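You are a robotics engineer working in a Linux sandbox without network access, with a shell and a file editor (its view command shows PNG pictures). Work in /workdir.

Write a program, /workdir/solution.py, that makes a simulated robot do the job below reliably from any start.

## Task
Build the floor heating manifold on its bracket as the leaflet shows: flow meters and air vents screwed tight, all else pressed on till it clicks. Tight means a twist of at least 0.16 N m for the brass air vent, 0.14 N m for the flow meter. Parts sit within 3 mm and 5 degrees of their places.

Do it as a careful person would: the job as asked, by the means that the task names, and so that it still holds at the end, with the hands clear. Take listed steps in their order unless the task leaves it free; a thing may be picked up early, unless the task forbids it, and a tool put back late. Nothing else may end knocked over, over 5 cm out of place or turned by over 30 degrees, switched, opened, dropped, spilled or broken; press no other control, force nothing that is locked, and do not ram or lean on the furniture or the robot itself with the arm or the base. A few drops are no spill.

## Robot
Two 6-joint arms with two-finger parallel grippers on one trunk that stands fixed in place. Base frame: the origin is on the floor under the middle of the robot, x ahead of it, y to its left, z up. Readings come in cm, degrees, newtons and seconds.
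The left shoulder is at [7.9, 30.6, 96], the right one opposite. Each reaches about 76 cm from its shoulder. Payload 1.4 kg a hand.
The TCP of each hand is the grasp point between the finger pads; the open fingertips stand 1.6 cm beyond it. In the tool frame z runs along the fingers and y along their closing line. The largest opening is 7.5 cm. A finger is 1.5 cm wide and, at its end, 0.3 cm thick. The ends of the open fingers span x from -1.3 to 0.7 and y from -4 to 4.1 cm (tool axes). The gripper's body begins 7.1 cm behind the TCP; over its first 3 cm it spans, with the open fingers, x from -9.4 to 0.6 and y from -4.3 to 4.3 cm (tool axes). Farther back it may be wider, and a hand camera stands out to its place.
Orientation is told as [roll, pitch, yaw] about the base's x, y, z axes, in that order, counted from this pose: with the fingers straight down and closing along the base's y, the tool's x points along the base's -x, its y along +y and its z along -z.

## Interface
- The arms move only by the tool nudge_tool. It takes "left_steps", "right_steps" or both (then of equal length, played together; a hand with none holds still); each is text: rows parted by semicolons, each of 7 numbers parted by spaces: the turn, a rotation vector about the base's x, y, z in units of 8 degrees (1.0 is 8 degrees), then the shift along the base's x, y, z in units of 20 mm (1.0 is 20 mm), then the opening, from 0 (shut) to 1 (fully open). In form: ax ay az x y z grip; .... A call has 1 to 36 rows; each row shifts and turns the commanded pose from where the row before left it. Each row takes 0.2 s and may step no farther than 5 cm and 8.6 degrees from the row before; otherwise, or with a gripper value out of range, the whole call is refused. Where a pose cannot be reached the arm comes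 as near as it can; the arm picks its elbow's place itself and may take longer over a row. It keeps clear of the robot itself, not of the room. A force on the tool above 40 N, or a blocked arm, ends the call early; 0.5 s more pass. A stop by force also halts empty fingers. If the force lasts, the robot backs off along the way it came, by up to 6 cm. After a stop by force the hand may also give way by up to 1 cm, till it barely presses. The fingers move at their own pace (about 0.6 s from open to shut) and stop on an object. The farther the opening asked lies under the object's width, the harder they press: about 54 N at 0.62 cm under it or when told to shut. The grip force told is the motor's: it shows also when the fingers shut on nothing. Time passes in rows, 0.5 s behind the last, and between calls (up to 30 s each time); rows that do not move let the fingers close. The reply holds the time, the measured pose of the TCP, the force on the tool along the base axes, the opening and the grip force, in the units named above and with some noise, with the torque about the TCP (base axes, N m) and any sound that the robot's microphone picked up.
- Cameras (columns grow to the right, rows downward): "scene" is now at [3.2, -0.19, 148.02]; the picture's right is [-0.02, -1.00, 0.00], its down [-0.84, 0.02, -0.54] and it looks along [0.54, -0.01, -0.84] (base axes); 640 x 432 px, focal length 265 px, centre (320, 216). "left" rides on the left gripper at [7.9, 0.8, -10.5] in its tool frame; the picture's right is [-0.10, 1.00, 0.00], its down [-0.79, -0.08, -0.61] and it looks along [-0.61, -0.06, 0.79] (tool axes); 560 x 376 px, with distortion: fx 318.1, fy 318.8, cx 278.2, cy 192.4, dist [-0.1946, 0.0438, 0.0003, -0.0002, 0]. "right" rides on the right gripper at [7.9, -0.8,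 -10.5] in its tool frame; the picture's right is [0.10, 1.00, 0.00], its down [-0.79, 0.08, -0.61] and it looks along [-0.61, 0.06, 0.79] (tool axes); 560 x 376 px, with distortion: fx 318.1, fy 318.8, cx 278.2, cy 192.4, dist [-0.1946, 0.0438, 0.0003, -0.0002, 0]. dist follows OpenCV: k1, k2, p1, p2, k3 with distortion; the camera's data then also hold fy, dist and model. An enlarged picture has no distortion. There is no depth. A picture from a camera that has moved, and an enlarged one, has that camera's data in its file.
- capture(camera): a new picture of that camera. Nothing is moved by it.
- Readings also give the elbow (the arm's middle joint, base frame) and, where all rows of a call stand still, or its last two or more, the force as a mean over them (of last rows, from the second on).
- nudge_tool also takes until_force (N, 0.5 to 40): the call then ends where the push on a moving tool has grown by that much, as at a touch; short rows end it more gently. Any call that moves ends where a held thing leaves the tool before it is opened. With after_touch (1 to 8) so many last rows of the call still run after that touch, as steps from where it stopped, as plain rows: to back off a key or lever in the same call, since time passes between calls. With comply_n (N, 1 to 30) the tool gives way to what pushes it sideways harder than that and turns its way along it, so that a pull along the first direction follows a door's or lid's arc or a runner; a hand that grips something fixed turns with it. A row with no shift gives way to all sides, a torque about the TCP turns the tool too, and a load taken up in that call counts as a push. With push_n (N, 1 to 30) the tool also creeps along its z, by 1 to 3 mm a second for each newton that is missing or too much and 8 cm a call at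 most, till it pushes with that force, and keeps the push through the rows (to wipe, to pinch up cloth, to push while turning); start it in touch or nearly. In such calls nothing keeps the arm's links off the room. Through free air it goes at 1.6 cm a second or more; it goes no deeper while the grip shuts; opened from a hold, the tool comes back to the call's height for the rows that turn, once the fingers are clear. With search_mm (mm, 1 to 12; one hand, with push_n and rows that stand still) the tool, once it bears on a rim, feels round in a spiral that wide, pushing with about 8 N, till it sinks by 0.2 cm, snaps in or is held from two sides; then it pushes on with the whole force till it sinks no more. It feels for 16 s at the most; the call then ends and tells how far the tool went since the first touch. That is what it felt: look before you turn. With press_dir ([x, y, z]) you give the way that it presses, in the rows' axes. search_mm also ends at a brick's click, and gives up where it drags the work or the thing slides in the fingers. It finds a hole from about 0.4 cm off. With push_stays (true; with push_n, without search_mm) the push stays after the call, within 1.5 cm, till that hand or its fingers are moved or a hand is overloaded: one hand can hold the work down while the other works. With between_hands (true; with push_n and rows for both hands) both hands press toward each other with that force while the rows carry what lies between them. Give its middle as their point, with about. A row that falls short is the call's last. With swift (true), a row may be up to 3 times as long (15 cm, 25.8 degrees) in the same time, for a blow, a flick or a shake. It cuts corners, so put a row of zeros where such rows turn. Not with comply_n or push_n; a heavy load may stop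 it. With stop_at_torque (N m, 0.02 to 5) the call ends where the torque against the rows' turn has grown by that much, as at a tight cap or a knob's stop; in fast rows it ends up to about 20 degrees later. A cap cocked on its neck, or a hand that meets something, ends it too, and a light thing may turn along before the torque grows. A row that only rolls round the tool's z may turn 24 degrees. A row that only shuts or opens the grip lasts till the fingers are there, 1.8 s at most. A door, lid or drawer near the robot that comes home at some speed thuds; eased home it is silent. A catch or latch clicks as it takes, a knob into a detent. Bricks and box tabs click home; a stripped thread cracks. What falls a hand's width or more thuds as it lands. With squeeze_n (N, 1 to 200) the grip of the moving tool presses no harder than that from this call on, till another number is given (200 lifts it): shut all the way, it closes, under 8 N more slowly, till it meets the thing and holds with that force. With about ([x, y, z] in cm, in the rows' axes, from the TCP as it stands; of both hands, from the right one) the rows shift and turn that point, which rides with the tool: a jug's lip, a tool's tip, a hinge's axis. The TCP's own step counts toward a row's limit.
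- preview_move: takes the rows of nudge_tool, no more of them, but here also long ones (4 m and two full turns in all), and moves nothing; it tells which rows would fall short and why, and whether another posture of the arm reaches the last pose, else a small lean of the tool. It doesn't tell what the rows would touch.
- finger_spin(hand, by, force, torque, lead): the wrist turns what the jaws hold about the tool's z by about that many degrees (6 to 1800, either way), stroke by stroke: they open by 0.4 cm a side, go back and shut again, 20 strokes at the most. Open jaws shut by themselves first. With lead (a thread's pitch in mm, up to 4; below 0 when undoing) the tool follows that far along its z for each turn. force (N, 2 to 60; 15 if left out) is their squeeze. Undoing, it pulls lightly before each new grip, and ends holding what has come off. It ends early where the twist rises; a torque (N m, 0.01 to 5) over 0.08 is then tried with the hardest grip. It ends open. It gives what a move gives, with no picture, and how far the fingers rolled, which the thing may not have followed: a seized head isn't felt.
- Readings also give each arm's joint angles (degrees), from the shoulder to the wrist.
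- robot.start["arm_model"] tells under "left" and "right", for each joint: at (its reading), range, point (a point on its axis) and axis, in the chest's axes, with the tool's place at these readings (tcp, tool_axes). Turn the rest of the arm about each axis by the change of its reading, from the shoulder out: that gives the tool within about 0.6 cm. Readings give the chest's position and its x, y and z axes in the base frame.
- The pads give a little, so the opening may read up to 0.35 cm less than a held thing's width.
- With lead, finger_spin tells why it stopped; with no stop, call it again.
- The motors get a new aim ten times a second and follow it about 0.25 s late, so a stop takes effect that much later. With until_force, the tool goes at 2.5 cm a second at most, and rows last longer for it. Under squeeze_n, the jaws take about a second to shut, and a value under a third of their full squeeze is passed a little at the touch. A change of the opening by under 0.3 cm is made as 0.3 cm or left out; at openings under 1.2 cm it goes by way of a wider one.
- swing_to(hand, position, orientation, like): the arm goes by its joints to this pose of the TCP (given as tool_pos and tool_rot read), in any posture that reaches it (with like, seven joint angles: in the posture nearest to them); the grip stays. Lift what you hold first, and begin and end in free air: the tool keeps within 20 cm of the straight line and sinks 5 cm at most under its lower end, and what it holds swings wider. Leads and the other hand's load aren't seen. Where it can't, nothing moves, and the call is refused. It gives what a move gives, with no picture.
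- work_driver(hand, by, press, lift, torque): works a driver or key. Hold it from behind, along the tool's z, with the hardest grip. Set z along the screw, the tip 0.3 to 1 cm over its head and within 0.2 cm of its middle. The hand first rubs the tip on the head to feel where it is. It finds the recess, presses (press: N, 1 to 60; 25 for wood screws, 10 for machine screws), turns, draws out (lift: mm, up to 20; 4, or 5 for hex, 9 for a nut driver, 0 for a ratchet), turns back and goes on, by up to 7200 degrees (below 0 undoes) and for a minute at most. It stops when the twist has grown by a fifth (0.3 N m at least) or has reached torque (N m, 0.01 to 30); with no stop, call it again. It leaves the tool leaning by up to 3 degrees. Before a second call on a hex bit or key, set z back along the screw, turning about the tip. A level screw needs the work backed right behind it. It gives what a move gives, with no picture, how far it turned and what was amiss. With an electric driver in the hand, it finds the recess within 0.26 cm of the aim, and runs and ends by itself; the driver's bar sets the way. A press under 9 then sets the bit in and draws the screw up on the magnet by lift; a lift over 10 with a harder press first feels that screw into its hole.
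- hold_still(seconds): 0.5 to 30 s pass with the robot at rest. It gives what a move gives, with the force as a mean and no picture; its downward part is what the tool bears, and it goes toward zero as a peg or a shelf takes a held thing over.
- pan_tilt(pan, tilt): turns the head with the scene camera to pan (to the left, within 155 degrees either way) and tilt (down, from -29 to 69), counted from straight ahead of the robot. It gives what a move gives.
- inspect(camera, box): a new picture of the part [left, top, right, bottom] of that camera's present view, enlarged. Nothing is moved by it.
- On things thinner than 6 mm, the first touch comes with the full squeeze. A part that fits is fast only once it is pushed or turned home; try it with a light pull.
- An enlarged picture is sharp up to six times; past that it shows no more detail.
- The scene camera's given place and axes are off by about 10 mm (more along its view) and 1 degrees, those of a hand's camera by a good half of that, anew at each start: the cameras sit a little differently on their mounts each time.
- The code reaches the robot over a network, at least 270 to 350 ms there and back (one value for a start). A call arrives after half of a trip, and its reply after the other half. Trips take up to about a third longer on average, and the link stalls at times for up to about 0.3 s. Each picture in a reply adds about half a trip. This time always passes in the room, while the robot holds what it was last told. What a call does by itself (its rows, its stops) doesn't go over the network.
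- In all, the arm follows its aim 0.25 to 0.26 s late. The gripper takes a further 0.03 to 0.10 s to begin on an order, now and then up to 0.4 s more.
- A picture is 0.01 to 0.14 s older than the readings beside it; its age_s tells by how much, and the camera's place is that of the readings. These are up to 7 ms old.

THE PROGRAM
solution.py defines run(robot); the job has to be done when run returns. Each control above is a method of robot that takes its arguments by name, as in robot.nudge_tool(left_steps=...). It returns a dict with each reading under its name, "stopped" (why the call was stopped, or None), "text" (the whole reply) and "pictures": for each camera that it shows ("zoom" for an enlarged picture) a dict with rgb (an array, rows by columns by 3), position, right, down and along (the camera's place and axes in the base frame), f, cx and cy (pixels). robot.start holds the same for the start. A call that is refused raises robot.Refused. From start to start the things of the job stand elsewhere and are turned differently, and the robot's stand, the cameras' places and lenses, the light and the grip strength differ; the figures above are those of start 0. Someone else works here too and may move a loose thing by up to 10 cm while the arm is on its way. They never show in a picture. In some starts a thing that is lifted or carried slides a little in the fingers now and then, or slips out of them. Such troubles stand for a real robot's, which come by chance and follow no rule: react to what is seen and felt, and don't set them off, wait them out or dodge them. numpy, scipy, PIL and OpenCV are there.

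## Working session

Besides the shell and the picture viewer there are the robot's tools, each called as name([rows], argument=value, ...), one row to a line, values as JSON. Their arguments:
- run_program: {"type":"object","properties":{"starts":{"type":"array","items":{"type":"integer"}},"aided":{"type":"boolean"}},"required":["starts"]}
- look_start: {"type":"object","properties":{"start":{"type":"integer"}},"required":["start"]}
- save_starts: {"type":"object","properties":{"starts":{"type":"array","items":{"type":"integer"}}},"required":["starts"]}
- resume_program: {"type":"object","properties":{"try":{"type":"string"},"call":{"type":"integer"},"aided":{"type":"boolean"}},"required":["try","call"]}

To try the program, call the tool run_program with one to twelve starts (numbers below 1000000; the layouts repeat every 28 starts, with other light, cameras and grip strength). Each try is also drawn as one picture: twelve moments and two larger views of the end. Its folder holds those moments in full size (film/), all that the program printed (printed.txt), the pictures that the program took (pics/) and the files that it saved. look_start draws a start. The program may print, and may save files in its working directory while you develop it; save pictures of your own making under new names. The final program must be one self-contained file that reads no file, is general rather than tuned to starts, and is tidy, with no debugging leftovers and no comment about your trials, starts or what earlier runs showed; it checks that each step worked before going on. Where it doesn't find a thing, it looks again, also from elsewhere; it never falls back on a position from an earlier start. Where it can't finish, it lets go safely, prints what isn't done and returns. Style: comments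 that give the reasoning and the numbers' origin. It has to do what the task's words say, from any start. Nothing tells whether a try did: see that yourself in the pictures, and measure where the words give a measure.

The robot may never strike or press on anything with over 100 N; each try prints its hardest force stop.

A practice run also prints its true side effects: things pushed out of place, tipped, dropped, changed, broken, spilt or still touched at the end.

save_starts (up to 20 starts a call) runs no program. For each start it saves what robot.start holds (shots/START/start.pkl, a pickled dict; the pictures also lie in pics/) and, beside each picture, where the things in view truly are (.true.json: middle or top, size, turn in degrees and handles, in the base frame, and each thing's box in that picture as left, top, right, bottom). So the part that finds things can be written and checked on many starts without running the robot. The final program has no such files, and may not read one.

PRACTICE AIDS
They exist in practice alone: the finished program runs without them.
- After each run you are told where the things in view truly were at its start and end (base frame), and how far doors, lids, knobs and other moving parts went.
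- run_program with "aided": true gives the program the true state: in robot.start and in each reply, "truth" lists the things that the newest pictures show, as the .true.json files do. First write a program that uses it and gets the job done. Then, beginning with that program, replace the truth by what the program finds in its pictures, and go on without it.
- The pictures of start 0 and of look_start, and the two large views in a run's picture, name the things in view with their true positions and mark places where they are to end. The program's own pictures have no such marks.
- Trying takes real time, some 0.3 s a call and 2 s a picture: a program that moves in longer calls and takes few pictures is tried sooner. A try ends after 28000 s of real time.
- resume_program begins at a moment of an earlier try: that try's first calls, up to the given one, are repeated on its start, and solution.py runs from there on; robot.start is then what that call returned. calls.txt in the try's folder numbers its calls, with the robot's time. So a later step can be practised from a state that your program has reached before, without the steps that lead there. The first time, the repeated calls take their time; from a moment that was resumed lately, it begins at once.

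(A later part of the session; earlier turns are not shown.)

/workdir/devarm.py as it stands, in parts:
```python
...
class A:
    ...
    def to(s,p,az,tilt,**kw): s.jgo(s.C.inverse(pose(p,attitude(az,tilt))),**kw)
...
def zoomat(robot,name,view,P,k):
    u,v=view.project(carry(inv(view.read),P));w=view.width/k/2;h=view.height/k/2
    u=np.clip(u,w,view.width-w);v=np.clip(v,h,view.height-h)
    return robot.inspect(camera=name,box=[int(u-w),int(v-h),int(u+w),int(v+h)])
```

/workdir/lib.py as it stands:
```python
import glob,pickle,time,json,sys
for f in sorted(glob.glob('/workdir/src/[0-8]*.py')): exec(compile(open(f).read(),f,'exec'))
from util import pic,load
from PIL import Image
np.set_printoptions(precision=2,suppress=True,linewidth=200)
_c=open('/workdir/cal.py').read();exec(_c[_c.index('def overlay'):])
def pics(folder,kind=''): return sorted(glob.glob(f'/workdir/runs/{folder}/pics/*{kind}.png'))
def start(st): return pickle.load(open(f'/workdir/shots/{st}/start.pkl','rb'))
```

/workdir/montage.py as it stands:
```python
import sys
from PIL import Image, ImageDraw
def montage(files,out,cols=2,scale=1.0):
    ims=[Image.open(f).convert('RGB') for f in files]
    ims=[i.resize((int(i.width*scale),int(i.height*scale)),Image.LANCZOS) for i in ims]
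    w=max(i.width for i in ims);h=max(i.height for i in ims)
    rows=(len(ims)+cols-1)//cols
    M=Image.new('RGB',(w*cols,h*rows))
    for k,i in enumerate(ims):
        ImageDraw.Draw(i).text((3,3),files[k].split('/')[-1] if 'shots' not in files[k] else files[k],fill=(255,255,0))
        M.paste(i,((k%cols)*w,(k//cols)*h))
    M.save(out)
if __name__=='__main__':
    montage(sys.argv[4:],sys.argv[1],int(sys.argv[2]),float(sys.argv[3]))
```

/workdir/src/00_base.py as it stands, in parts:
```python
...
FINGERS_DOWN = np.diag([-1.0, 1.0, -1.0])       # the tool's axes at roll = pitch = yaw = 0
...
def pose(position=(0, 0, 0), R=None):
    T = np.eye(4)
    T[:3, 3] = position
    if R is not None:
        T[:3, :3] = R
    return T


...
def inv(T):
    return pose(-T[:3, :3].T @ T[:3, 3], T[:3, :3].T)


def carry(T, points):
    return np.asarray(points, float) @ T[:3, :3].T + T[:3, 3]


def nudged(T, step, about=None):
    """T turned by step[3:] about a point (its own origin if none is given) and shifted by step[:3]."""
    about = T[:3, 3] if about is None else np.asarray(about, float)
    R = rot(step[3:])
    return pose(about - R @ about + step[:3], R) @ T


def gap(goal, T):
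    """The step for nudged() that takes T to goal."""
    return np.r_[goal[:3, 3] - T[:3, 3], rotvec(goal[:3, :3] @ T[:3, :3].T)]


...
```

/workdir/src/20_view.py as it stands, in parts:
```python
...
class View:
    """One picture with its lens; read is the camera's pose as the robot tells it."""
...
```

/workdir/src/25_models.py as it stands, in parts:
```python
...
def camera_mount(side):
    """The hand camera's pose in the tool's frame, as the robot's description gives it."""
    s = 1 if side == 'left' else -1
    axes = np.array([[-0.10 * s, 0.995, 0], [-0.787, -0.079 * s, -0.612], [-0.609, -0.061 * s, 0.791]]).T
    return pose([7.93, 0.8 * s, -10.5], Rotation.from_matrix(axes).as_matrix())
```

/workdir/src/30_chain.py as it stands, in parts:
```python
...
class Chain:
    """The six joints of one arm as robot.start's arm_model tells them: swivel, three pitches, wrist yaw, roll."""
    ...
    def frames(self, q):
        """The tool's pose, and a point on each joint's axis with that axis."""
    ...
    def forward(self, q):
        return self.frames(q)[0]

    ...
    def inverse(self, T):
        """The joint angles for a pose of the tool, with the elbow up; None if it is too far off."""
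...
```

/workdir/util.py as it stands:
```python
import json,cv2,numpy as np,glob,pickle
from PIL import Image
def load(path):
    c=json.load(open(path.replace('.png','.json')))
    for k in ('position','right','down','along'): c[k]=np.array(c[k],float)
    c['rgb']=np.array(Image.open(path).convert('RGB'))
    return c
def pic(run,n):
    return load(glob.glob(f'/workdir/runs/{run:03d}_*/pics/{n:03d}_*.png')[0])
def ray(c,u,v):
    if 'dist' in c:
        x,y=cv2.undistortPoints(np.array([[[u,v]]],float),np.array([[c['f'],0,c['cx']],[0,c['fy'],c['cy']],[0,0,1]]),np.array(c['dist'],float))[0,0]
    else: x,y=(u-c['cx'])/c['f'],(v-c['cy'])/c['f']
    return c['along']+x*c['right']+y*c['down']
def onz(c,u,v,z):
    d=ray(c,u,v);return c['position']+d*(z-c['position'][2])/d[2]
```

View /workdir/tmp/a.png

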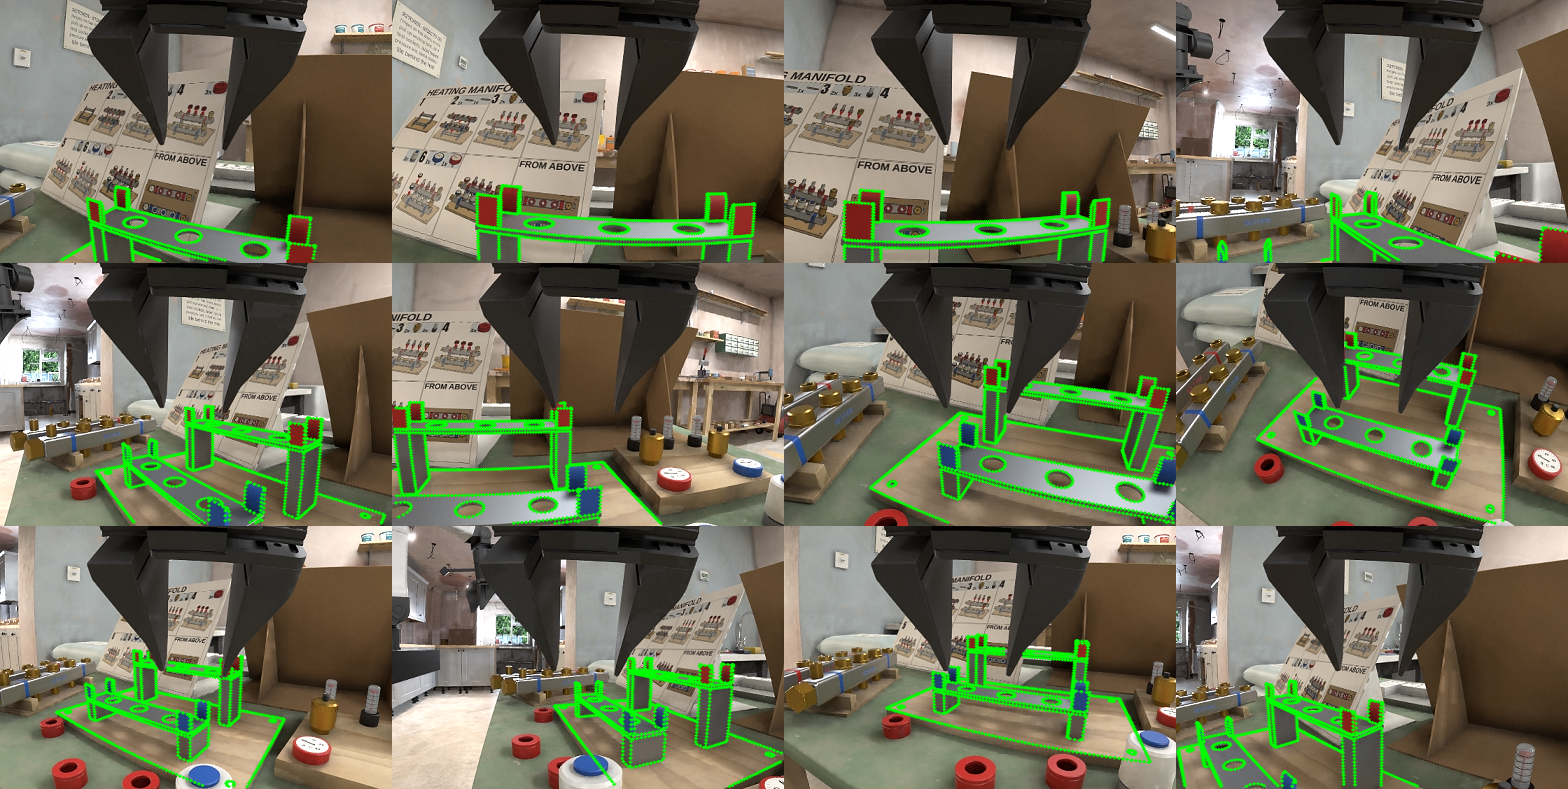

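```bash
cd /workdir; cat runs/010_start0/pics/*_right.json | tail -c 900; echo; cat > t4.py <<'EOF'
from lib import *
from scipy.optimize import least_squares
for st in (0,5):
    f=f'010_start{st}';S=start(st);C=Chain(S['arm_model']['right'],np.array(S['chest position']))
    out=pickle.load(open(f'tmp/err{st}.pkl','rb'))
    L=[l for l in pickle.load(open(f'runs/{f}/log.pkl','rb')) if l['tag']=='_pic']
    V=[View(load(p)) for p in pics(f,'right')[1:]]
    Ms=[inv(l['T'])@v.read for l,v in zip(L,V)]
    D=np.array([gap(m,camera_mount('right')) for m in Ms]);print(D.mean(0),D.std(0))
    Mt=nudged(camera_mount('right'),D.mean(0))
    Q=[C.inverse(v.read@inv(Mt)) for v in V]
    def lev(q):
        T,P,A=C.frames(q);c=carry(T,[-3,0,-13])
        return np.array([np.cross(A[j],c-P[j])[2] for j in range(6)])/30
    for name,sig in (('off',np.r_[[2]*6,[.5]*3,[.5]*3,[.05]*3,[.3]*3,[1e-4]*6,[1e-4]*6]),('sag',np.r_[[2]*6,[.5]*3,[.5]*3,[.05]*3,[.3]*3,[1]*6,[1e-4]*6]),('lag',np.r_[[2]*6,[.5]*3,[.5]*3,[.05]*3,[.3]*3,[1]*6,[1]*6])):
        def res(x):
            x=x*sig;r=[]
            for q,o,l in zip(Q,out,L):
                T=nudged(C.forward(q+x[:6]+x[18:24]*lev(q)+x[24:30]*np.tanh((l['aim']-q)*3)),x[6:12],[55,0,80])@nudged(np.eye(4),x[12:18])
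                r.append(gap(o[1],T))
            return np.array(r)
        x=least_squares(lambda x:np.r_[(res(x)/[.04,.04,.04,.12,.12,.12]).ravel(),x],np.zeros(30)).x
        print(st,name,res(x).std(0));print((x*sig).reshape(-1,6))
    print(res(x))
EOF
python t4.py
```

```text
[-0.1946, 0.0438, 0.0003, -0.0002, 0], "model": "radial", "age_s": 0.096}{"position": [27.86, -13.22, 87.93], "right": [-0.4177, 0.9058, -0.0714], "down": [0.0938, 0.1212, 0.9882], "along": [0.9037, 0.4061, -0.1356], "f": 318.1, "cx": 278.2, "cy": 192.4, "fy": 318.8, "dist": [-0.1946, 0.0438, 0.0003, -0.0002, 0], "model": "radial", "age_s": 0.077}{"position": [48.24, -28.94, 90.91], "right": [-0.6798, 0.7301, -0.0697], "down": [-0.0119, 0.084, 0.9964], "along": [0.7333, 0.6781, -0.0485], "f": 318.1, "cx": 278.2, "cy": 192.4, "fy": 318.8, "dist": [-0.1946, 0.0438, 0.0003, -0.0002, 0], "model": "radial", "age_s": 0.078}{"position": [47.8, -13.21, 92.87], "right": [-0.4109, 0.9087, -0.0742], "down": [0.0137, 0.0876, 0.9961], "along": [0.9116, 0.4083, -0.0484], "f": 318.1, "cx": 278.2, "cy": 192.4, "fy": 318.8, "dist": [-0.1946, 0.0438, 0.0003, -0.0002, 0], "model": "radial", "age_s": 0.091}
[-0.15  0.06  0.16 -0.06 -0.53  0.05] [0.04 0.13 0.04 0.2  0.14 0.27]
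0 off [0.07 0.07 0.04 0.05 0.18 0.17]
[[-0.96  0.26  0.36  0.62 -2.43  2.72]
 [ 0.94  0.15  0.2  -0.28 -0.29  0.31]
 [-0.1   0.01  0.07  0.1  -0.47  0.03]
 [ 0.   -0.   -0.   -0.   -0.    0.  ]
 [ 0.   -0.    0.   -0.   -0.   -0.  ]]
0 sag [0.05 0.08 0.02 0.03 0.13 0.15]
[[-0.94 -0.73  0.49  0.81 -2.35  2.81]
 [ 1.08  0.19  0.08 -0.18 -0.46  0.35]
 [-0.1   0.03  0.09  0.07 -0.41 -0.02]
 [ 0.   -0.44  0.07 -1.22 -1.34  0.01]
 [-0.   -0.   -0.   -0.   -0.   -0.  ]]
0 lag [0.04 0.07 0.02 0.05 0.11 0.11]
[[-0.94 -0.7   0.28  1.31 -2.38  2.76]
 [ 1.06  0.17  0.06 -0.18 -0.4   0.36]
 [-0.11  0.03  0.12  0.15 -0.44 -0.01]
 [-0.   -0.4  -0.23 -1.17  0.06  0.01]
 [-0.09 -0.11 -0.03  0.52 -0.15 -0.14]]
[[-0.06  0.08  0.02 -0.05 -0.08 -0.03]
 [ 0.   -0.    0.    0.05  0.16  0.13]
 [ 0.04 -0.04  0.   -0.    0.24  0.2 ]
 [ 0.04 -0.01 -0.02  0.05 -0.05  0.11]
 [ 0.01  0.06  0.03 -0.09 -0.05 -0.2 ]
 [ 0.04 -0.12 -0.   -0.1  -0.1  -0.07]
 [-0.02  0.01 -0.02  0.02 -0.07  0.05]
 [ 0.02  0.01 -0.01  0.06 -0.04  0.02]
 [ 0.01  0.07  0.02  0.04  0.07  0.01]
 [ 0.    0.02 -0.02  0.02  0.13  0.03]
 [ 0.03 -0.04  0.01  0.01  0.04 -0.03]
 [ 0.   -0.13 -0.01  0.04 -0.08 -0.15]
 [-0.11  0.1   0.01  0.01 -0.1  -0.11]]
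[-0.14  0.06  0.17 -0.03 -0.56  0.06] [0.05 0.12 0.03 0.21 0.15 0.28]
5 off [0.05 0.09 0.02 0.06 0.2  0.2 ]
[[ 0.06  0.41  0.1  -0.26 -1.6  -1.24]
 [ 0.3   0.09  0.22 -0.32 -0.27  0.09]
 [-0.05  0.01 -0.03  0.13 -0.45 -0.04]
 [ 0.   -0.   -0.   -0.   -0.    0.  ]
 [-0.    0.   -0.    0.   -0.   -0.  ]]
5 sag [0.04 0.09 0.03 0.05 0.16 0.17]
[[ 0.07 -0.22  0.27 -0.13 -1.55 -1.2 ]
 [ 0.38  0.12  0.16 -0.24 -0.41  0.11]
 [-0.06  0.02  0.    0.11 -0.46 -0.07]
 [ 0.   -0.31  0.18 -1.14 -2.19  0.01]
 [-0.    0.    0.    0.   -0.   -0.  ]]
5 lag [0.03 0.07 0.03 0.06 0.14 0.13]
[[ 0.06 -0.06  0.12  0.11 -1.48 -1.29]
 [ 0.37  0.16  0.34 -0.14 -0.47  0.06]
 [-0.06  0.01  0.04  0.07 -0.51 -0.06]
 [ 0.   -0.26  0.03 -1.14 -0.55  0.01]
 [-0.23  0.07  0.03  0.26 -0.21 -0.11]]
[[-0.03 -0.02  0.02 -0.1  -0.15 -0.2 ]
 [-0.03  0.06 -0.02 -0.03  0.19  0.18]
 [ 0.05  0.02  0.03  0.02  0.31  0.11]
 [-0.04  0.04  0.02  0.13  0.04  0.11]
 [-0.01  0.01 -0.02 -0.11  0.   -0.16]
 [ 0.01  0.01 -0.    0.01 -0.15  0.06]
 [ 0.01 -0.04 -0.02 -0.01 -0.06  0.03]
 [ 0.02 -0.03 -0.05  0.05 -0.1  -0.01]
 [ 0.03  0.05 -0.04  0.06 -0.01  0.11]
 [-0.01  0.08  0.04  0.01  0.18  0.12]
 [ 0.01 -0.03  0.03 -0.   -0.07  0.03]
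 [ 0.02 -0.2   0.01  0.02  0.01 -0.24]
 [-0.02  0.04 -0.01 -0.06 -0.15 -0.13]]
```

```bash
cd /workdir; sed -i 's/^    Mt=nudged.*/    T0=pose(S["right_tool_pos"],Rotation.from_euler("xyz",S["right_tool_rot"],degrees=True).as_matrix()@FINGERS_DOWN);Mt=inv(T0)@View(S["pictures"]["right"]).read;print(gap(Mt,camera_mount("right")))/; s/^    print(res(x))//' t4.py; python t4.py; python - <<'EOF'
from lib import *
for side in ('left','right'):
    D=[]
    for st in range(18):
        S=start(st);T0=pose(S[side+"_tool_pos"],Rotation.from_euler("xyz",S[side+"_tool_rot"],degrees=True).as_matrix()@FINGERS_DOWN)
        D.append(gap(inv(T0)@View(S["pictures"][side]).read,camera_mount(side)))
    np.set_printoptions(precision=3);print(np.mean(D,0),np.std(D,0))
EOF
```

```text
[-0.15  0.06  0.16 -0.06 -0.53  0.05] [0.04 0.13 0.04 0.2  0.14 0.27]
[-0.03  0.09 -0.01  0.01  0.04  0.02]
0 off [0.07 0.07 0.04 0.06 0.18 0.17]
[[-0.94  0.08  0.21  0.81 -2.45  2.74]
 [ 0.84  0.08 -0.1  -0.36 -0.07  0.31]
 [ 0.03  0.02 -0.03  0.26  0.    0.01]
 [ 0.   -0.   -0.   -0.   -0.   -0.  ]
 [-0.   -0.    0.   -0.   -0.   -0.  ]]
0 sag [0.05 0.07 0.03 0.03 0.13 0.14]
[[-0.92 -0.88  0.35  1.   -2.37  2.81]
 [ 0.97  0.13 -0.2  -0.25 -0.26  0.35]
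 [ 0.03  0.03 -0.01  0.23  0.04 -0.03]
 [-0.   -0.44  0.09 -1.23 -2.04  0.01]
 [-0.   -0.   -0.    0.   -0.   -0.  ]]
0 lag [0.05 0.06 0.02 0.06 0.1  0.1 ]
[[-0.92 -0.77  0.11  1.05 -2.45  2.79]
 [ 0.96  0.09 -0.17 -0.26 -0.27  0.37]
 [ 0.03  0.03  0.01  0.34  0.08 -0.01]
 [-0.   -0.37 -0.22 -1.22 -0.5  -0.  ]
 [-0.13 -0.06  0.01  0.21 -0.16 -0.12]]
[-0.14  0.06  0.17 -0.03 -0.56  0.06] [0.05 0.12 0.03 0.21 0.15 0.28]
[-0.02  0.06  0.   -0.02 -0.02  0.01]
5 off [0.05 0.09 0.02 0.07 0.2  0.2 ]
[[ 0.08  0.24 -0.06 -0.07 -1.62 -1.24]
 [ 0.2   0.02 -0.07 -0.39 -0.07  0.09]
 [ 0.08  0.01 -0.12  0.17  0.   -0.07]
 [-0.   -0.   -0.   -0.   -0.    0.  ]
 [-0.   -0.    0.    0.   -0.   -0.  ]]
5 sag [0.04 0.09 0.02 0.04 0.15 0.17]
[[ 0.09 -0.36  0.12  0.07 -1.58 -1.2 ]
 [ 0.28  0.05 -0.1  -0.31 -0.22  0.11]
 [ 0.06  0.02 -0.09  0.15 -0.02 -0.09]
 [ 0.   -0.3   0.2  -1.15 -2.93  0.01]
 [-0.    0.    0.    0.   -0.   -0.  ]]
5 lag [0.02 0.07 0.02 0.07 0.13 0.13]
[[ 0.08 -0.1  -0.09 -0.   -1.53 -1.31]
 [ 0.22  0.07  0.   -0.23 -0.24  0.06]
 [ 0.08  0.02 -0.08  0.13 -0.02 -0.08]
 [-0.   -0.23  0.1  -1.09 -1.27  0.  ]
 [-0.17  0.03  0.01 -0.01 -0.22 -0.13]]
[-0.026 -0.026  0.013  0.027 -0.014 -0.162] [0.085 0.035 0.116 0.051 0.041 0.084]
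[-0.016  0.017  0.011  0.013 -0.011  0.096] [0.033 0.04  0.02  0.048 0.055 0.078]
```

```bash
cd /workdir; cat > exp.py <<'EOF'
def run(robot):
    R=A(robot,'right');L=A(robot,'left');t0=time.time()
    L.to([28,44,100],30,10);R.to([25,-48,100],-40,10)
    robot.pan_tilt(pan=-5,tilt=55)
    v=View(robot.capture(camera='scene')['pictures']['scene'])
    k=v.width/v.focal[0]
    zoomat(robot,'scene',v,[57,-4,77],k*2.0)
    for y in (24,-5,-34): zoomat(robot,'scene',v,[52,y,76],k*1.45)
    pickle.dump(robot.capture(camera='scene')['truth'],open('truth.pkl','wb'))
EOF
cat src/[0-3]*.py devarm.py exp.py > solution.py
```

```text
(no output)
```

run_program(starts=[1,2,3,4,6,7,8,9], aided=true)

```text
start 1: the program ran to its end; ended at 10 s after 9 calls; force stops 0; side effects: none; picture: runs/011_start1/film.png
truly, at the start (base frame, cm): red flow bar middle [53.3, 22.6, 78.3], turned 10.0 degrees; blue return bar middle [54.7, 14.7, 78.3], turned 10.0 degrees; flow meter middle [65.4, -30.2, 78.6], turned -86.0 degrees; flow meter middle [65.8, -36.1, 78.6], turned -86.0 degrees; flow meter middle [66.2, -42.1, 78.6], turned -86.0 degrees; red locking collar middle [40.6, 3.2, 74.9], turned -101.0 degrees; red locking collar middle [42.8, -4.1, 74.9], turned -114.0 degrees; red locking collar middle [42.6, -11.0, 74.9], turned -109.0 degrees; brass air vent middle [59.4, -30.6, 78.3], turned -86.0 degrees; brass air vent middle [60.2, -42.5, 78.3], turned -86.0 degrees; white valve head middle [42.2, -22.3, 76.7], turned -60.0 degrees; white valve head middle [43.1, -33.1, 76.7], turned -110.0 degrees; white valve head middle [43.5, -40.4, 76.7], turned -86.0 degrees; red thermometer middle [52.9, -31.0, 75.8], turned -86.0 degrees; blue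 thermometer middle [53.7, -43.0, 75.8], turned -86.0 degrees; bar rest middle [54.7, 18.8, 75.3], turned -80.0 degrees
truly, at the end (base frame, cm): red flow bar middle [53.3, 22.6, 78.3], turned 10.0 degrees; blue return bar middle [54.7, 14.7, 78.3], turned 10.0 degrees; flow meter middle [65.4, -30.2, 78.6], turned -86.0 degrees; flow meter middle [65.8, -36.1, 78.6], turned -86.0 degrees; flow meter middle [66.2, -42.1, 78.6], turned -86.0 degrees; red locking collar middle [40.6, 3.2, 74.9], turned -101.0 degrees; red locking collar middle [42.8, -4.1, 74.9], turned -114.0 degrees; red locking collar middle [42.6, -11.0, 74.9], turned -109.0 degrees; brass air vent middle [59.4, -30.6, 78.3], turned -86.0 degrees; brass air vent middle [60.2, -42.5, 78.3], turned -86.0 degrees; white valve head middle [42.2, -22.3, 76.7], turned -60.0 degrees; white valve head middle [43.1, -33.1, 76.7], turned -110.0 degrees; white valve head middle [43.5, -40.4, 76.7], turned -86.0 degrees; red thermometer middle [52.9, -31.0, 75.8], turned -86.0 degrees; blue thermometer middle [53.7, -43.0, 75.8], turned -86.0 degrees; bar rest middle [54.7, 18.8, 75.3], turned -80.0 degrees

start 2: the program ran to its end; ended at 8 s after 9 calls; force stops 0; side effects: none; picture: runs/011_start2/film.png
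truly, at the start (base frame, cm): red flow bar middle [48.6, 31.2, 78.3], turned -3.0 degrees; blue return bar middle [48.2, 23.2, 78.3], turned -3.0 degrees; flow meter middle [67.2, -21.6, 78.6], turned -91.0 degrees; flow meter middle [67.1, -27.6, 78.6], turned -91.0 degrees; flow meter middle [67.0, -33.6, 78.6], turned -91.0 degrees; red locking collar middle [42.3, 12.3, 74.9], turned -120.0 degrees; red locking collar middle [43.1, 4.8, 74.9], turned -106.0 degrees; red locking collar middle [42.4, -11.0, 74.9], turned -99.0 degrees; brass air vent middle [61.2, -21.5, 78.3], turned -91.0 degrees; brass air vent middle [61.0, -33.5, 78.3], turned -91.0 degrees; white valve head middle [45.7, -22.6, 76.7], turned -112.0 degrees; white valve head middle [45.4, -29.5, 76.7], turned -112.0 degrees; white valve head middle [42.9, -38.0, 76.7], turned -79.0 degrees; red thermometer middle [54.7, -21.4, 75.8], turned -91.0 degrees; blue thermometer middle [54.5, -33.4, 75.8], turned -91.0 degrees; bar rest middle [49.1, 27.2, 75.3], turned -93.0 degrees
truly, at the end (base frame, cm): red flow bar middle [48.6, 31.2, 78.3], turned -3.0 degrees; blue return bar middle [48.2, 23.2, 78.3], turned -3.0 degrees; flow meter middle [67.2, -21.6, 78.6], turned -91.0 degrees; flow meter middle [67.1, -27.6, 78.6], turned -91.0 degrees; flow meter middle [67.0, -33.6, 78.6], turned -91.0 degrees; red locking collar middle [42.3, 12.3, 74.9], turned -120.0 degrees; red locking collar middle [43.1, 4.8, 74.9], turned -106.0 degrees; red locking collar middle [42.4, -11.0, 74.9], turned -99.0 degrees; brass air vent middle [61.2, -21.5, 78.3], turned -91.0 degrees; brass air vent middle [61.0, -33.5, 78.3], turned -91.0 degrees; white valve head middle [45.7, -22.6, 76.7], turned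 -112.0 degrees; white valve head middle [45.4, -29.5, 76.7], turned -112.0 degrees; white valve head middle [42.9, -38.0, 76.7], turned -79.0 degrees; red thermometer middle [54.7, -21.4, 75.8], turned -91.0 degrees; blue thermometer middle [54.5, -33.4, 75.8], turned -91.0 degrees; bar rest middle [49.1, 27.2, 75.3], turned -93.0 degrees

start 3: the program ran to its end; ended at 8 s after 9 calls; force stops 0; side effects: none; picture: runs/011_start3/film.png
truly, at the start (base frame, cm): red flow bar middle [51.9, 24.3, 78.3], turned 2.0 degrees; blue return bar middle [52.2, 16.3, 78.3], turned 2.0 degrees; flow meter middle [59.1, -31.5, 78.6], turned -75.0 degrees; flow meter middle [60.7, -37.3, 78.6], turned -75.0 degrees; flow meter middle [62.2, -43.0, 78.6], turned -75.0 degrees; red locking collar middle [40.1, 1.6, 74.9], turned -99.0 degrees; red locking collar middle [40.2, -7.5, 74.9], turned -72.0 degrees; red locking collar middle [39.7, -15.8, 74.9], turned -67.0 degrees; brass air vent middle [53.3, -33.0, 78.3], turned -75.0 degrees; brass air vent middle [56.4, -44.6, 78.3], turned -75.0 degrees; white valve head middle [35.7, -22.1, 76.7], turned -92.0 degrees; white valve head middle [38.9, -29.1, 76.7], turned -70.0 degrees; white valve head middle [36.6, -39.1, 76.7], turned -72.0 degrees; red thermometer middle [47.0, -34.7, 75.8], turned -75.0 degrees; blue thermometer middle [50.2, -46.3, 75.8], turned -75.0 degrees; bar rest middle [52.8, 20.4, 75.3], turned -88.0 degrees
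truly, at the end (base frame, cm): red flow bar middle [51.9, 24.3, 78.3], turned 2.0 degrees; blue return bar middle [52.2, 16.3, 78.3], turned 2.0 degrees; flow meter middle [59.1, -31.5, 78.6], turned -75.0 degrees; flow meter middle [60.7, -37.3, 78.6], turned -75.0 degrees; flow meter middle [62.2, -43.0, 78.6], turned -75.0 degrees; red locking collar middle [40.1, 1.6, 74.9], turned -99.0 degrees; red locking collar middle [40.2, -7.5, 74.9], turned -72.0 degrees; red locking collar middle [39.7, -15.8, 74.9], turned -67.0 degrees; brass air vent middle [53.3, -33.0, 78.3], turned -75.0 degrees; brass air vent middle [56.4, -44.6, 78.3], turned -75.0 degrees; white valve head middle [35.7, -22.1, 76.7], turned -92.0 degrees; white valve head middle [38.9, -29.1, 76.7], turned -70.0 degrees; white valve head middle [36.6, -39.1, 76.7], turned -72.0 degrees; red thermometer middle [47.0, -34.7, 75.8], turned -75.0 degrees; blue thermometer middle [50.2, -46.3, 75.8], turned -75.0 degrees; drilled parts block middle [54.6, -38.9, 75.1], turned -75.0 degrees

start 4: the program ran to its end; ended at 8 s after 9 calls; force stops 0; side effects: none; picture: runs/011_start4/film.png
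truly, at the start (base frame, cm): red flow bar middle [48.6, 28.8, 78.3], turned 6.0 degrees; blue return bar middle [49.4, 20.8, 78.3], turned 6.0 degrees; flow meter middle [67.7, -27.3, 78.6], turned -90.0 degrees; flow meter middle [67.7, -33.3, 78.6], turned -90.0 degrees; flow meter middle [67.7, -39.3, 78.6], turned -90.0 degrees; red locking collar middle [42.6, 9.0, 74.9], turned -102.0 degrees; red locking collar middle [43.3, 0.9, 74.9], turned -68.0 degrees; red locking collar middle [43.5, -10.5, 74.9], turned -61.0 degrees; brass air vent middle [61.7, -27.3, 78.3], turned -90.0 degrees; brass air vent middle [61.7, -39.3, 78.3], turned -90.0 degrees; white valve head middle [45.4, -21.1, 76.7], turned -65.0 degrees; white valve head middle [42.7, -28.9, 76.7], turned -96.0 degrees; white valve head middle [46.1, -35.6, 76.7], turned -102.0 degrees; red thermometer middle [55.2, -27.2, 75.8], turned -90.0 degrees; blue thermometer middle [55.2, -39.2, 75.8], turned -90.0 degrees; bar rest middle [49.7, 24.9, 75.3], turned -84.0 degrees
truly, at the end (base frame, cm): red flow bar middle [48.6, 28.8, 78.3], turned 6.0 degrees; blue return bar middle [49.4, 20.8, 78.3], turned 6.0 degrees; flow meter middle [67.7, -27.3, 78.6], turned -90.0 degrees; flow meter middle [67.7, -33.3, 78.6], turned -90.0 degrees; flow meter middle [67.7, -39.3, 78.6], turned -90.0 degrees; red locking collar middle [42.6, 9.0, 74.9], turned -102.0 degrees; red locking collar middle [43.3, 0.9, 74.9], turned -68.0 degrees; red locking collar middle [43.5, -10.5, 74.9], turned -61.0 degrees; brass air vent middle [61.7, -27.3, 78.3], turned -90.0 degrees; brass air vent middle [61.7, -39.3, 78.3], turned -90.0 degrees; white valve head middle [45.4, -21.1, 76.7], turned -65.0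 degrees; white valve head middle [42.7, -28.9, 76.7], turned -96.0 degrees; white valve head middle [46.1, -35.6, 76.7], turned -102.0 degrees; red thermometer middle [55.2, -27.2, 75.8], turned -90.0 degrees; blue thermometer middle [55.2, -39.2, 75.8], turned -90.0 degrees; bar rest middle [49.7, 24.9, 75.3], turned -84.0 degrees

start 6: the program ran to its end; ended at 8 s after 9 calls; force stops 0; side effects: none; picture: runs/011_start6/film.png
truly, at the start (base frame, cm): red flow bar middle [55.5, 31.1, 78.3], turned -5.0 degrees; blue return bar middle [54.8, 23.1, 78.3], turned -5.0 degrees; flow meter middle [68.9, -24.3, 78.6], turned -94.0 degrees; flow meter middle [68.5, -30.3, 78.6], turned -94.0 degrees; flow meter middle [68.0, -36.3, 78.6], turned -94.0 degrees; red locking collar middle [41.7, 4.5, 74.9], turned -114.0 degrees; red locking collar middle [45.9, -1.7, 74.9], turned -81.0 degrees; red locking collar middle [42.1, -12.8, 74.9], turned -69.0 degrees; brass air vent middle [62.9, -23.9, 78.3], turned -94.0 degrees; brass air vent middle [62.0, -35.8, 78.3], turned -94.0 degrees; white valve head middle [41.3, -20.8, 76.7], turned -81.0 degrees; white valve head middle [48.1, -29.2, 76.7], turned -70.0 degrees; white valve head middle [41.3, -39.6, 76.7], turned -79.0 degrees; red thermometer middle [56.5, -23.4, 75.8], turned -94.0 degrees; blue thermometer middle [55.5, -35.3, 75.8], turned -94.0 degrees; bar rest middle [55.9, 27.1, 75.3], turned -95.0 degrees
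truly, at the end (base frame, cm): red flow bar middle [55.5, 31.1, 78.3], turned -5.0 degrees; blue return bar middle [54.8, 23.1, 78.3], turned -5.0 degrees; flow meter middle [68.9, -24.3, 78.6], turned -94.0 degrees; flow meter middle [68.5, -30.3, 78.6], turned -94.0 degrees; flow meter middle [68.0, -36.3, 78.6], turned -94.0 degrees; red locking collar middle [41.7, 4.5, 74.9], turned -114.0 degrees; red locking collar middle [45.9, -1.7, 74.9], turned -81.0 degrees; red locking collar middle [42.1, -12.8, 74.9], turned -69.0 degrees; brass air vent middle [62.9, -23.9, 78.3], turned -94.0 degrees; brass air vent middle [62.0, -35.8, 78.3], turned -94.0 degrees; white valve head middle [41.3, -20.8, 76.7], turned -81.0 degrees; white valve head middle [48.1, -29.2, 76.7], turned -70.0 degrees; white valve head middle [41.3, -39.6, 76.7], turned -79.0 degrees; red thermometer middle [56.5, -23.4, 75.8], turned -94.0 degrees; blue thermometer middle [55.5, -35.3, 75.8], turned -94.0 degrees; bar rest middle [55.9, 27.1, 75.3], turned -95.0 degrees

start 7: the program ran to its end; ended at 8 s after 9 calls; force stops 0; side effects: none; picture: runs/011_start7/film.png
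truly, at the start (base frame, cm): red flow bar middle [48.5, 21.2, 78.3], turned 4.0 degrees; blue return bar middle [49.0, 13.2, 78.3], turned 4.0 degrees; flow meter middle [66.2, -32.8, 78.6], turned -105.0 degrees; flow meter middle [64.6, -38.6, 78.6], turned -105.0 degrees; flow meter middle [63.1, -44.4, 78.6], turned -105.0 degrees; red locking collar middle [46.2, 1.0, 74.9], turned -59.0 degrees; red locking collar middle [45.6, -7.5, 74.9], turned -102.0 degrees; red locking collar middle [39.5, -3.9, 74.9], turned -86.0 degrees; brass air vent middle [60.4, -31.3, 78.3], turned -105.0 degrees; brass air vent middle [57.3, -42.9, 78.3], turned -105.0 degrees; white valve head middle [43.1, -20.9, 76.7], turned -116.0 degrees; white valve head middle [41.1, -33.7, 76.7], turned -73.0 degrees; white valve head middle [42.4, -40.9, 76.7], turned -87.0 degrees; red thermometer middle [54.1, -29.7, 75.8], turned -105.0 degrees; blue thermometer middle [51.0, -41.3, 75.8], turned -105.0 degrees; bar rest middle [49.5, 17.3, 75.3], turned -86.0 degrees
truly, at the end (base frame, cm): red flow bar middle [48.5, 21.2, 78.3], turned 4.0 degrees; blue return bar middle [49.0, 13.2, 78.3], turned 4.0 degrees; flow meter middle [66.2, -32.8, 78.6], turned -105.0 degrees; flow meter middle [64.6, -38.6, 78.6], turned -105.0 degrees; flow meter middle [63.1, -44.4, 78.6], turned -105.0 degrees; red locking collar middle [46.2, 1.0, 74.9], turned -59.0 degrees; red locking collar middle [45.6, -7.5, 74.9], turned -102.0 degrees; red locking collar middle [39.5, -3.9, 74.9], turned -86.0 degrees; brass air vent middle [60.4, -31.3, 78.3], turned -105.0 degrees; brass air vent middle [57.3, -42.9, 78.3], turned -105.0 degrees; white valve head middle [43.1, -20.9, 76.7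], turned -116.0 degrees; white valve head middle [41.1, -33.7, 76.7], turned -73.0 degrees; white valve head middle [42.4, -40.9, 76.7], turned -87.0 degrees; red thermometer middle [54.1, -29.7, 75.8], turned -105.0 degrees; blue thermometer middle [51.0, -41.3, 75.8], turned -105.0 degrees; bar rest middle [49.5, 17.3, 75.3], turned -86.0 degrees

start 8: the program ran to its end; ended at 10 s after 9 calls; force stops 0; side effects: none; picture: runs/011_start8/film.png
truly, at the start (base frame, cm): red flow bar middle [49.7, 32.8, 78.3], turned 1.0 degrees; blue return bar middle [49.8, 24.8, 78.3], turned 1.0 degrees; flow meter middle [66.3, -24.1, 78.6], turned -96.0 degrees; flow meter middle [65.7, -30.1, 78.6], turned -96.0 degrees; flow meter middle [65.1, -36.1, 78.6], turned -96.0 degrees; red locking collar middle [40.2, 5.5, 74.9], turned -72.0 degrees; red locking collar middle [43.1, -0.6, 74.9], turned -80.0 degrees; red locking collar middle [41.8, -8.6, 74.9], turned -77.0 degrees; brass air vent middle [60.3, -23.5, 78.3], turned -96.0 degrees; brass air vent middle [59.2, -35.5, 78.3], turned -96.0 degrees; white valve head middle [45.3, -19.6, 76.7], turned -119.0 degrees; white valve head middle [42.7, -27.4, 76.7], turned -80.0 degrees; white valve head middle [41.6, -36.7, 76.7], turned -65.0 degrees; red thermometer middle [53.9, -22.9, 75.8], turned -96.0 degrees; blue thermometer middle [52.7, -34.9, 75.8], turned -96.0 degrees; drilled parts block middle [59.5, -29.5, 75.1], turned -96.0 degrees
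truly, at the end (base frame, cm): red flow bar middle [49.7, 32.8, 78.3], turned 1.0 degrees; blue return bar middle [49.8, 24.8, 78.3], turned 1.0 degrees; flow meter middle [66.3, -24.1, 78.6], turned -96.0 degrees; flow meter middle [65.7, -30.1, 78.6], turned -96.0 degrees; flow meter middle [65.1, -36.1, 78.6], turned -96.0 degrees; red locking collar middle [40.2, 5.5, 74.9], turned -72.0 degrees; red locking collar middle [43.1, -0.6, 74.9], turned -80.0 degrees; red locking collar middle [41.8, -8.6, 74.9], turned -77.0 degrees; brass air vent middle [60.3, -23.5, 78.3], turned -96.0 degrees; brass air vent middle [59.2, -35.5, 78.3], turned -96.0 degrees; white valve head middle [45.3, -19.6, 76.7], turned -119.0 degrees; white valve head middle [42.7, -27.4, 76.7], turned -80.0 degrees; white valve head middle [41.6, -36.7, 76.7], turned -65.0 degrees; red thermometer middle [53.9, -22.9, 75.8], turned -96.0 degrees; blue thermometer middle [52.7, -34.9, 75.8], turned -96.0 degrees; bar rest middle [50.5, 28.8, 75.3], turned -89.0 degrees

start 9: the program ran to its end; ended at 8 s after 9 calls; force stops 0; side effects: none; picture: runs/011_start9/film.png
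truly, at the start (base frame, cm): red flow bar middle [55.0, 34.0, 78.3], turned -6.0 degrees; blue return bar middle [54.1, 26.0, 78.3], turned -6.0 degrees; flow meter middle [63.5, -22.8, 78.6], turned -78.0 degrees; flow meter middle [64.8, -28.6, 78.6], turned -78.0 degrees; flow meter middle [66.0, -34.5, 78.6], turned -78.0 degrees; red locking collar middle [42.8, 13.6, 74.9], turned -94.0 degrees; red locking collar middle [44.9, 5.9, 74.9], turned -113.0 degrees; red locking collar middle [46.0, -9.1, 74.9], turned -101.0 degrees; brass air vent middle [57.6, -24.0, 78.3], turned -78.0 degrees; brass air vent middle [60.1, -35.8, 78.3], turned -78.0 degrees; white valve head middle [41.2, -20.8, 76.7], turned -102.0 degrees; white valve head middle [44.3, -29.8, 76.7], turned -86.0 degrees; white valve head middle [41.0, -40.0, 76.7], turned -89.0 degrees; red thermometer middle [51.3, -25.4, 75.8], turned -78.0 degrees; blue thermometer middle [53.8, -37.1, 75.8], turned -78.0 degrees; bar rest middle [55.3, 29.9, 75.3], turned -96.0 degrees
truly, at the end (base frame, cm): red flow bar middle [55.0, 34.0, 78.3], turned -6.0 degrees; blue return bar middle [54.1, 26.0, 78.3], turned -6.0 degrees; flow meter middle [63.5, -22.8, 78.6], turned -78.0 degrees; flow meter middle [64.8, -28.6, 78.6], turned -78.0 degrees; flow meter middle [66.0, -34.5, 78.6], turned -78.0 degrees; red locking collar middle [42.8, 13.6, 74.9], turned -94.0 degrees; red locking collar middle [44.9, 5.9, 74.9], turned -113.0 degrees; red locking collar middle [46.0, -9.1, 74.9], turned -101.0 degrees; brass air vent middle [57.6, -24.0, 78.3], turned -78.0 degrees; brass air vent middle [60.1, -35.8, 78.3], turned -78.0 degrees; white valve head middle [41.2, -20.8, 76.7], turned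 -102.0 degrees; white valve head middle [44.3, -29.8, 76.7], turned -86.0 degrees; white valve head middle [41.0, -40.0, 76.7], turned -89.0 degrees; red thermometer middle [51.3, -25.4, 75.8], turned -78.0 degrees; blue thermometer middle [53.8, -37.1, 75.8], turned -78.0 degrees; bar rest middle [55.3, 29.9, 75.3], turned -96.0 degrees
```

```bash
cd /workdir; python montage.py tmp/m.png 4 0.62 runs/011_start{1,3,7,9}/pics/*zoom.png
```

```text
(no output)
```

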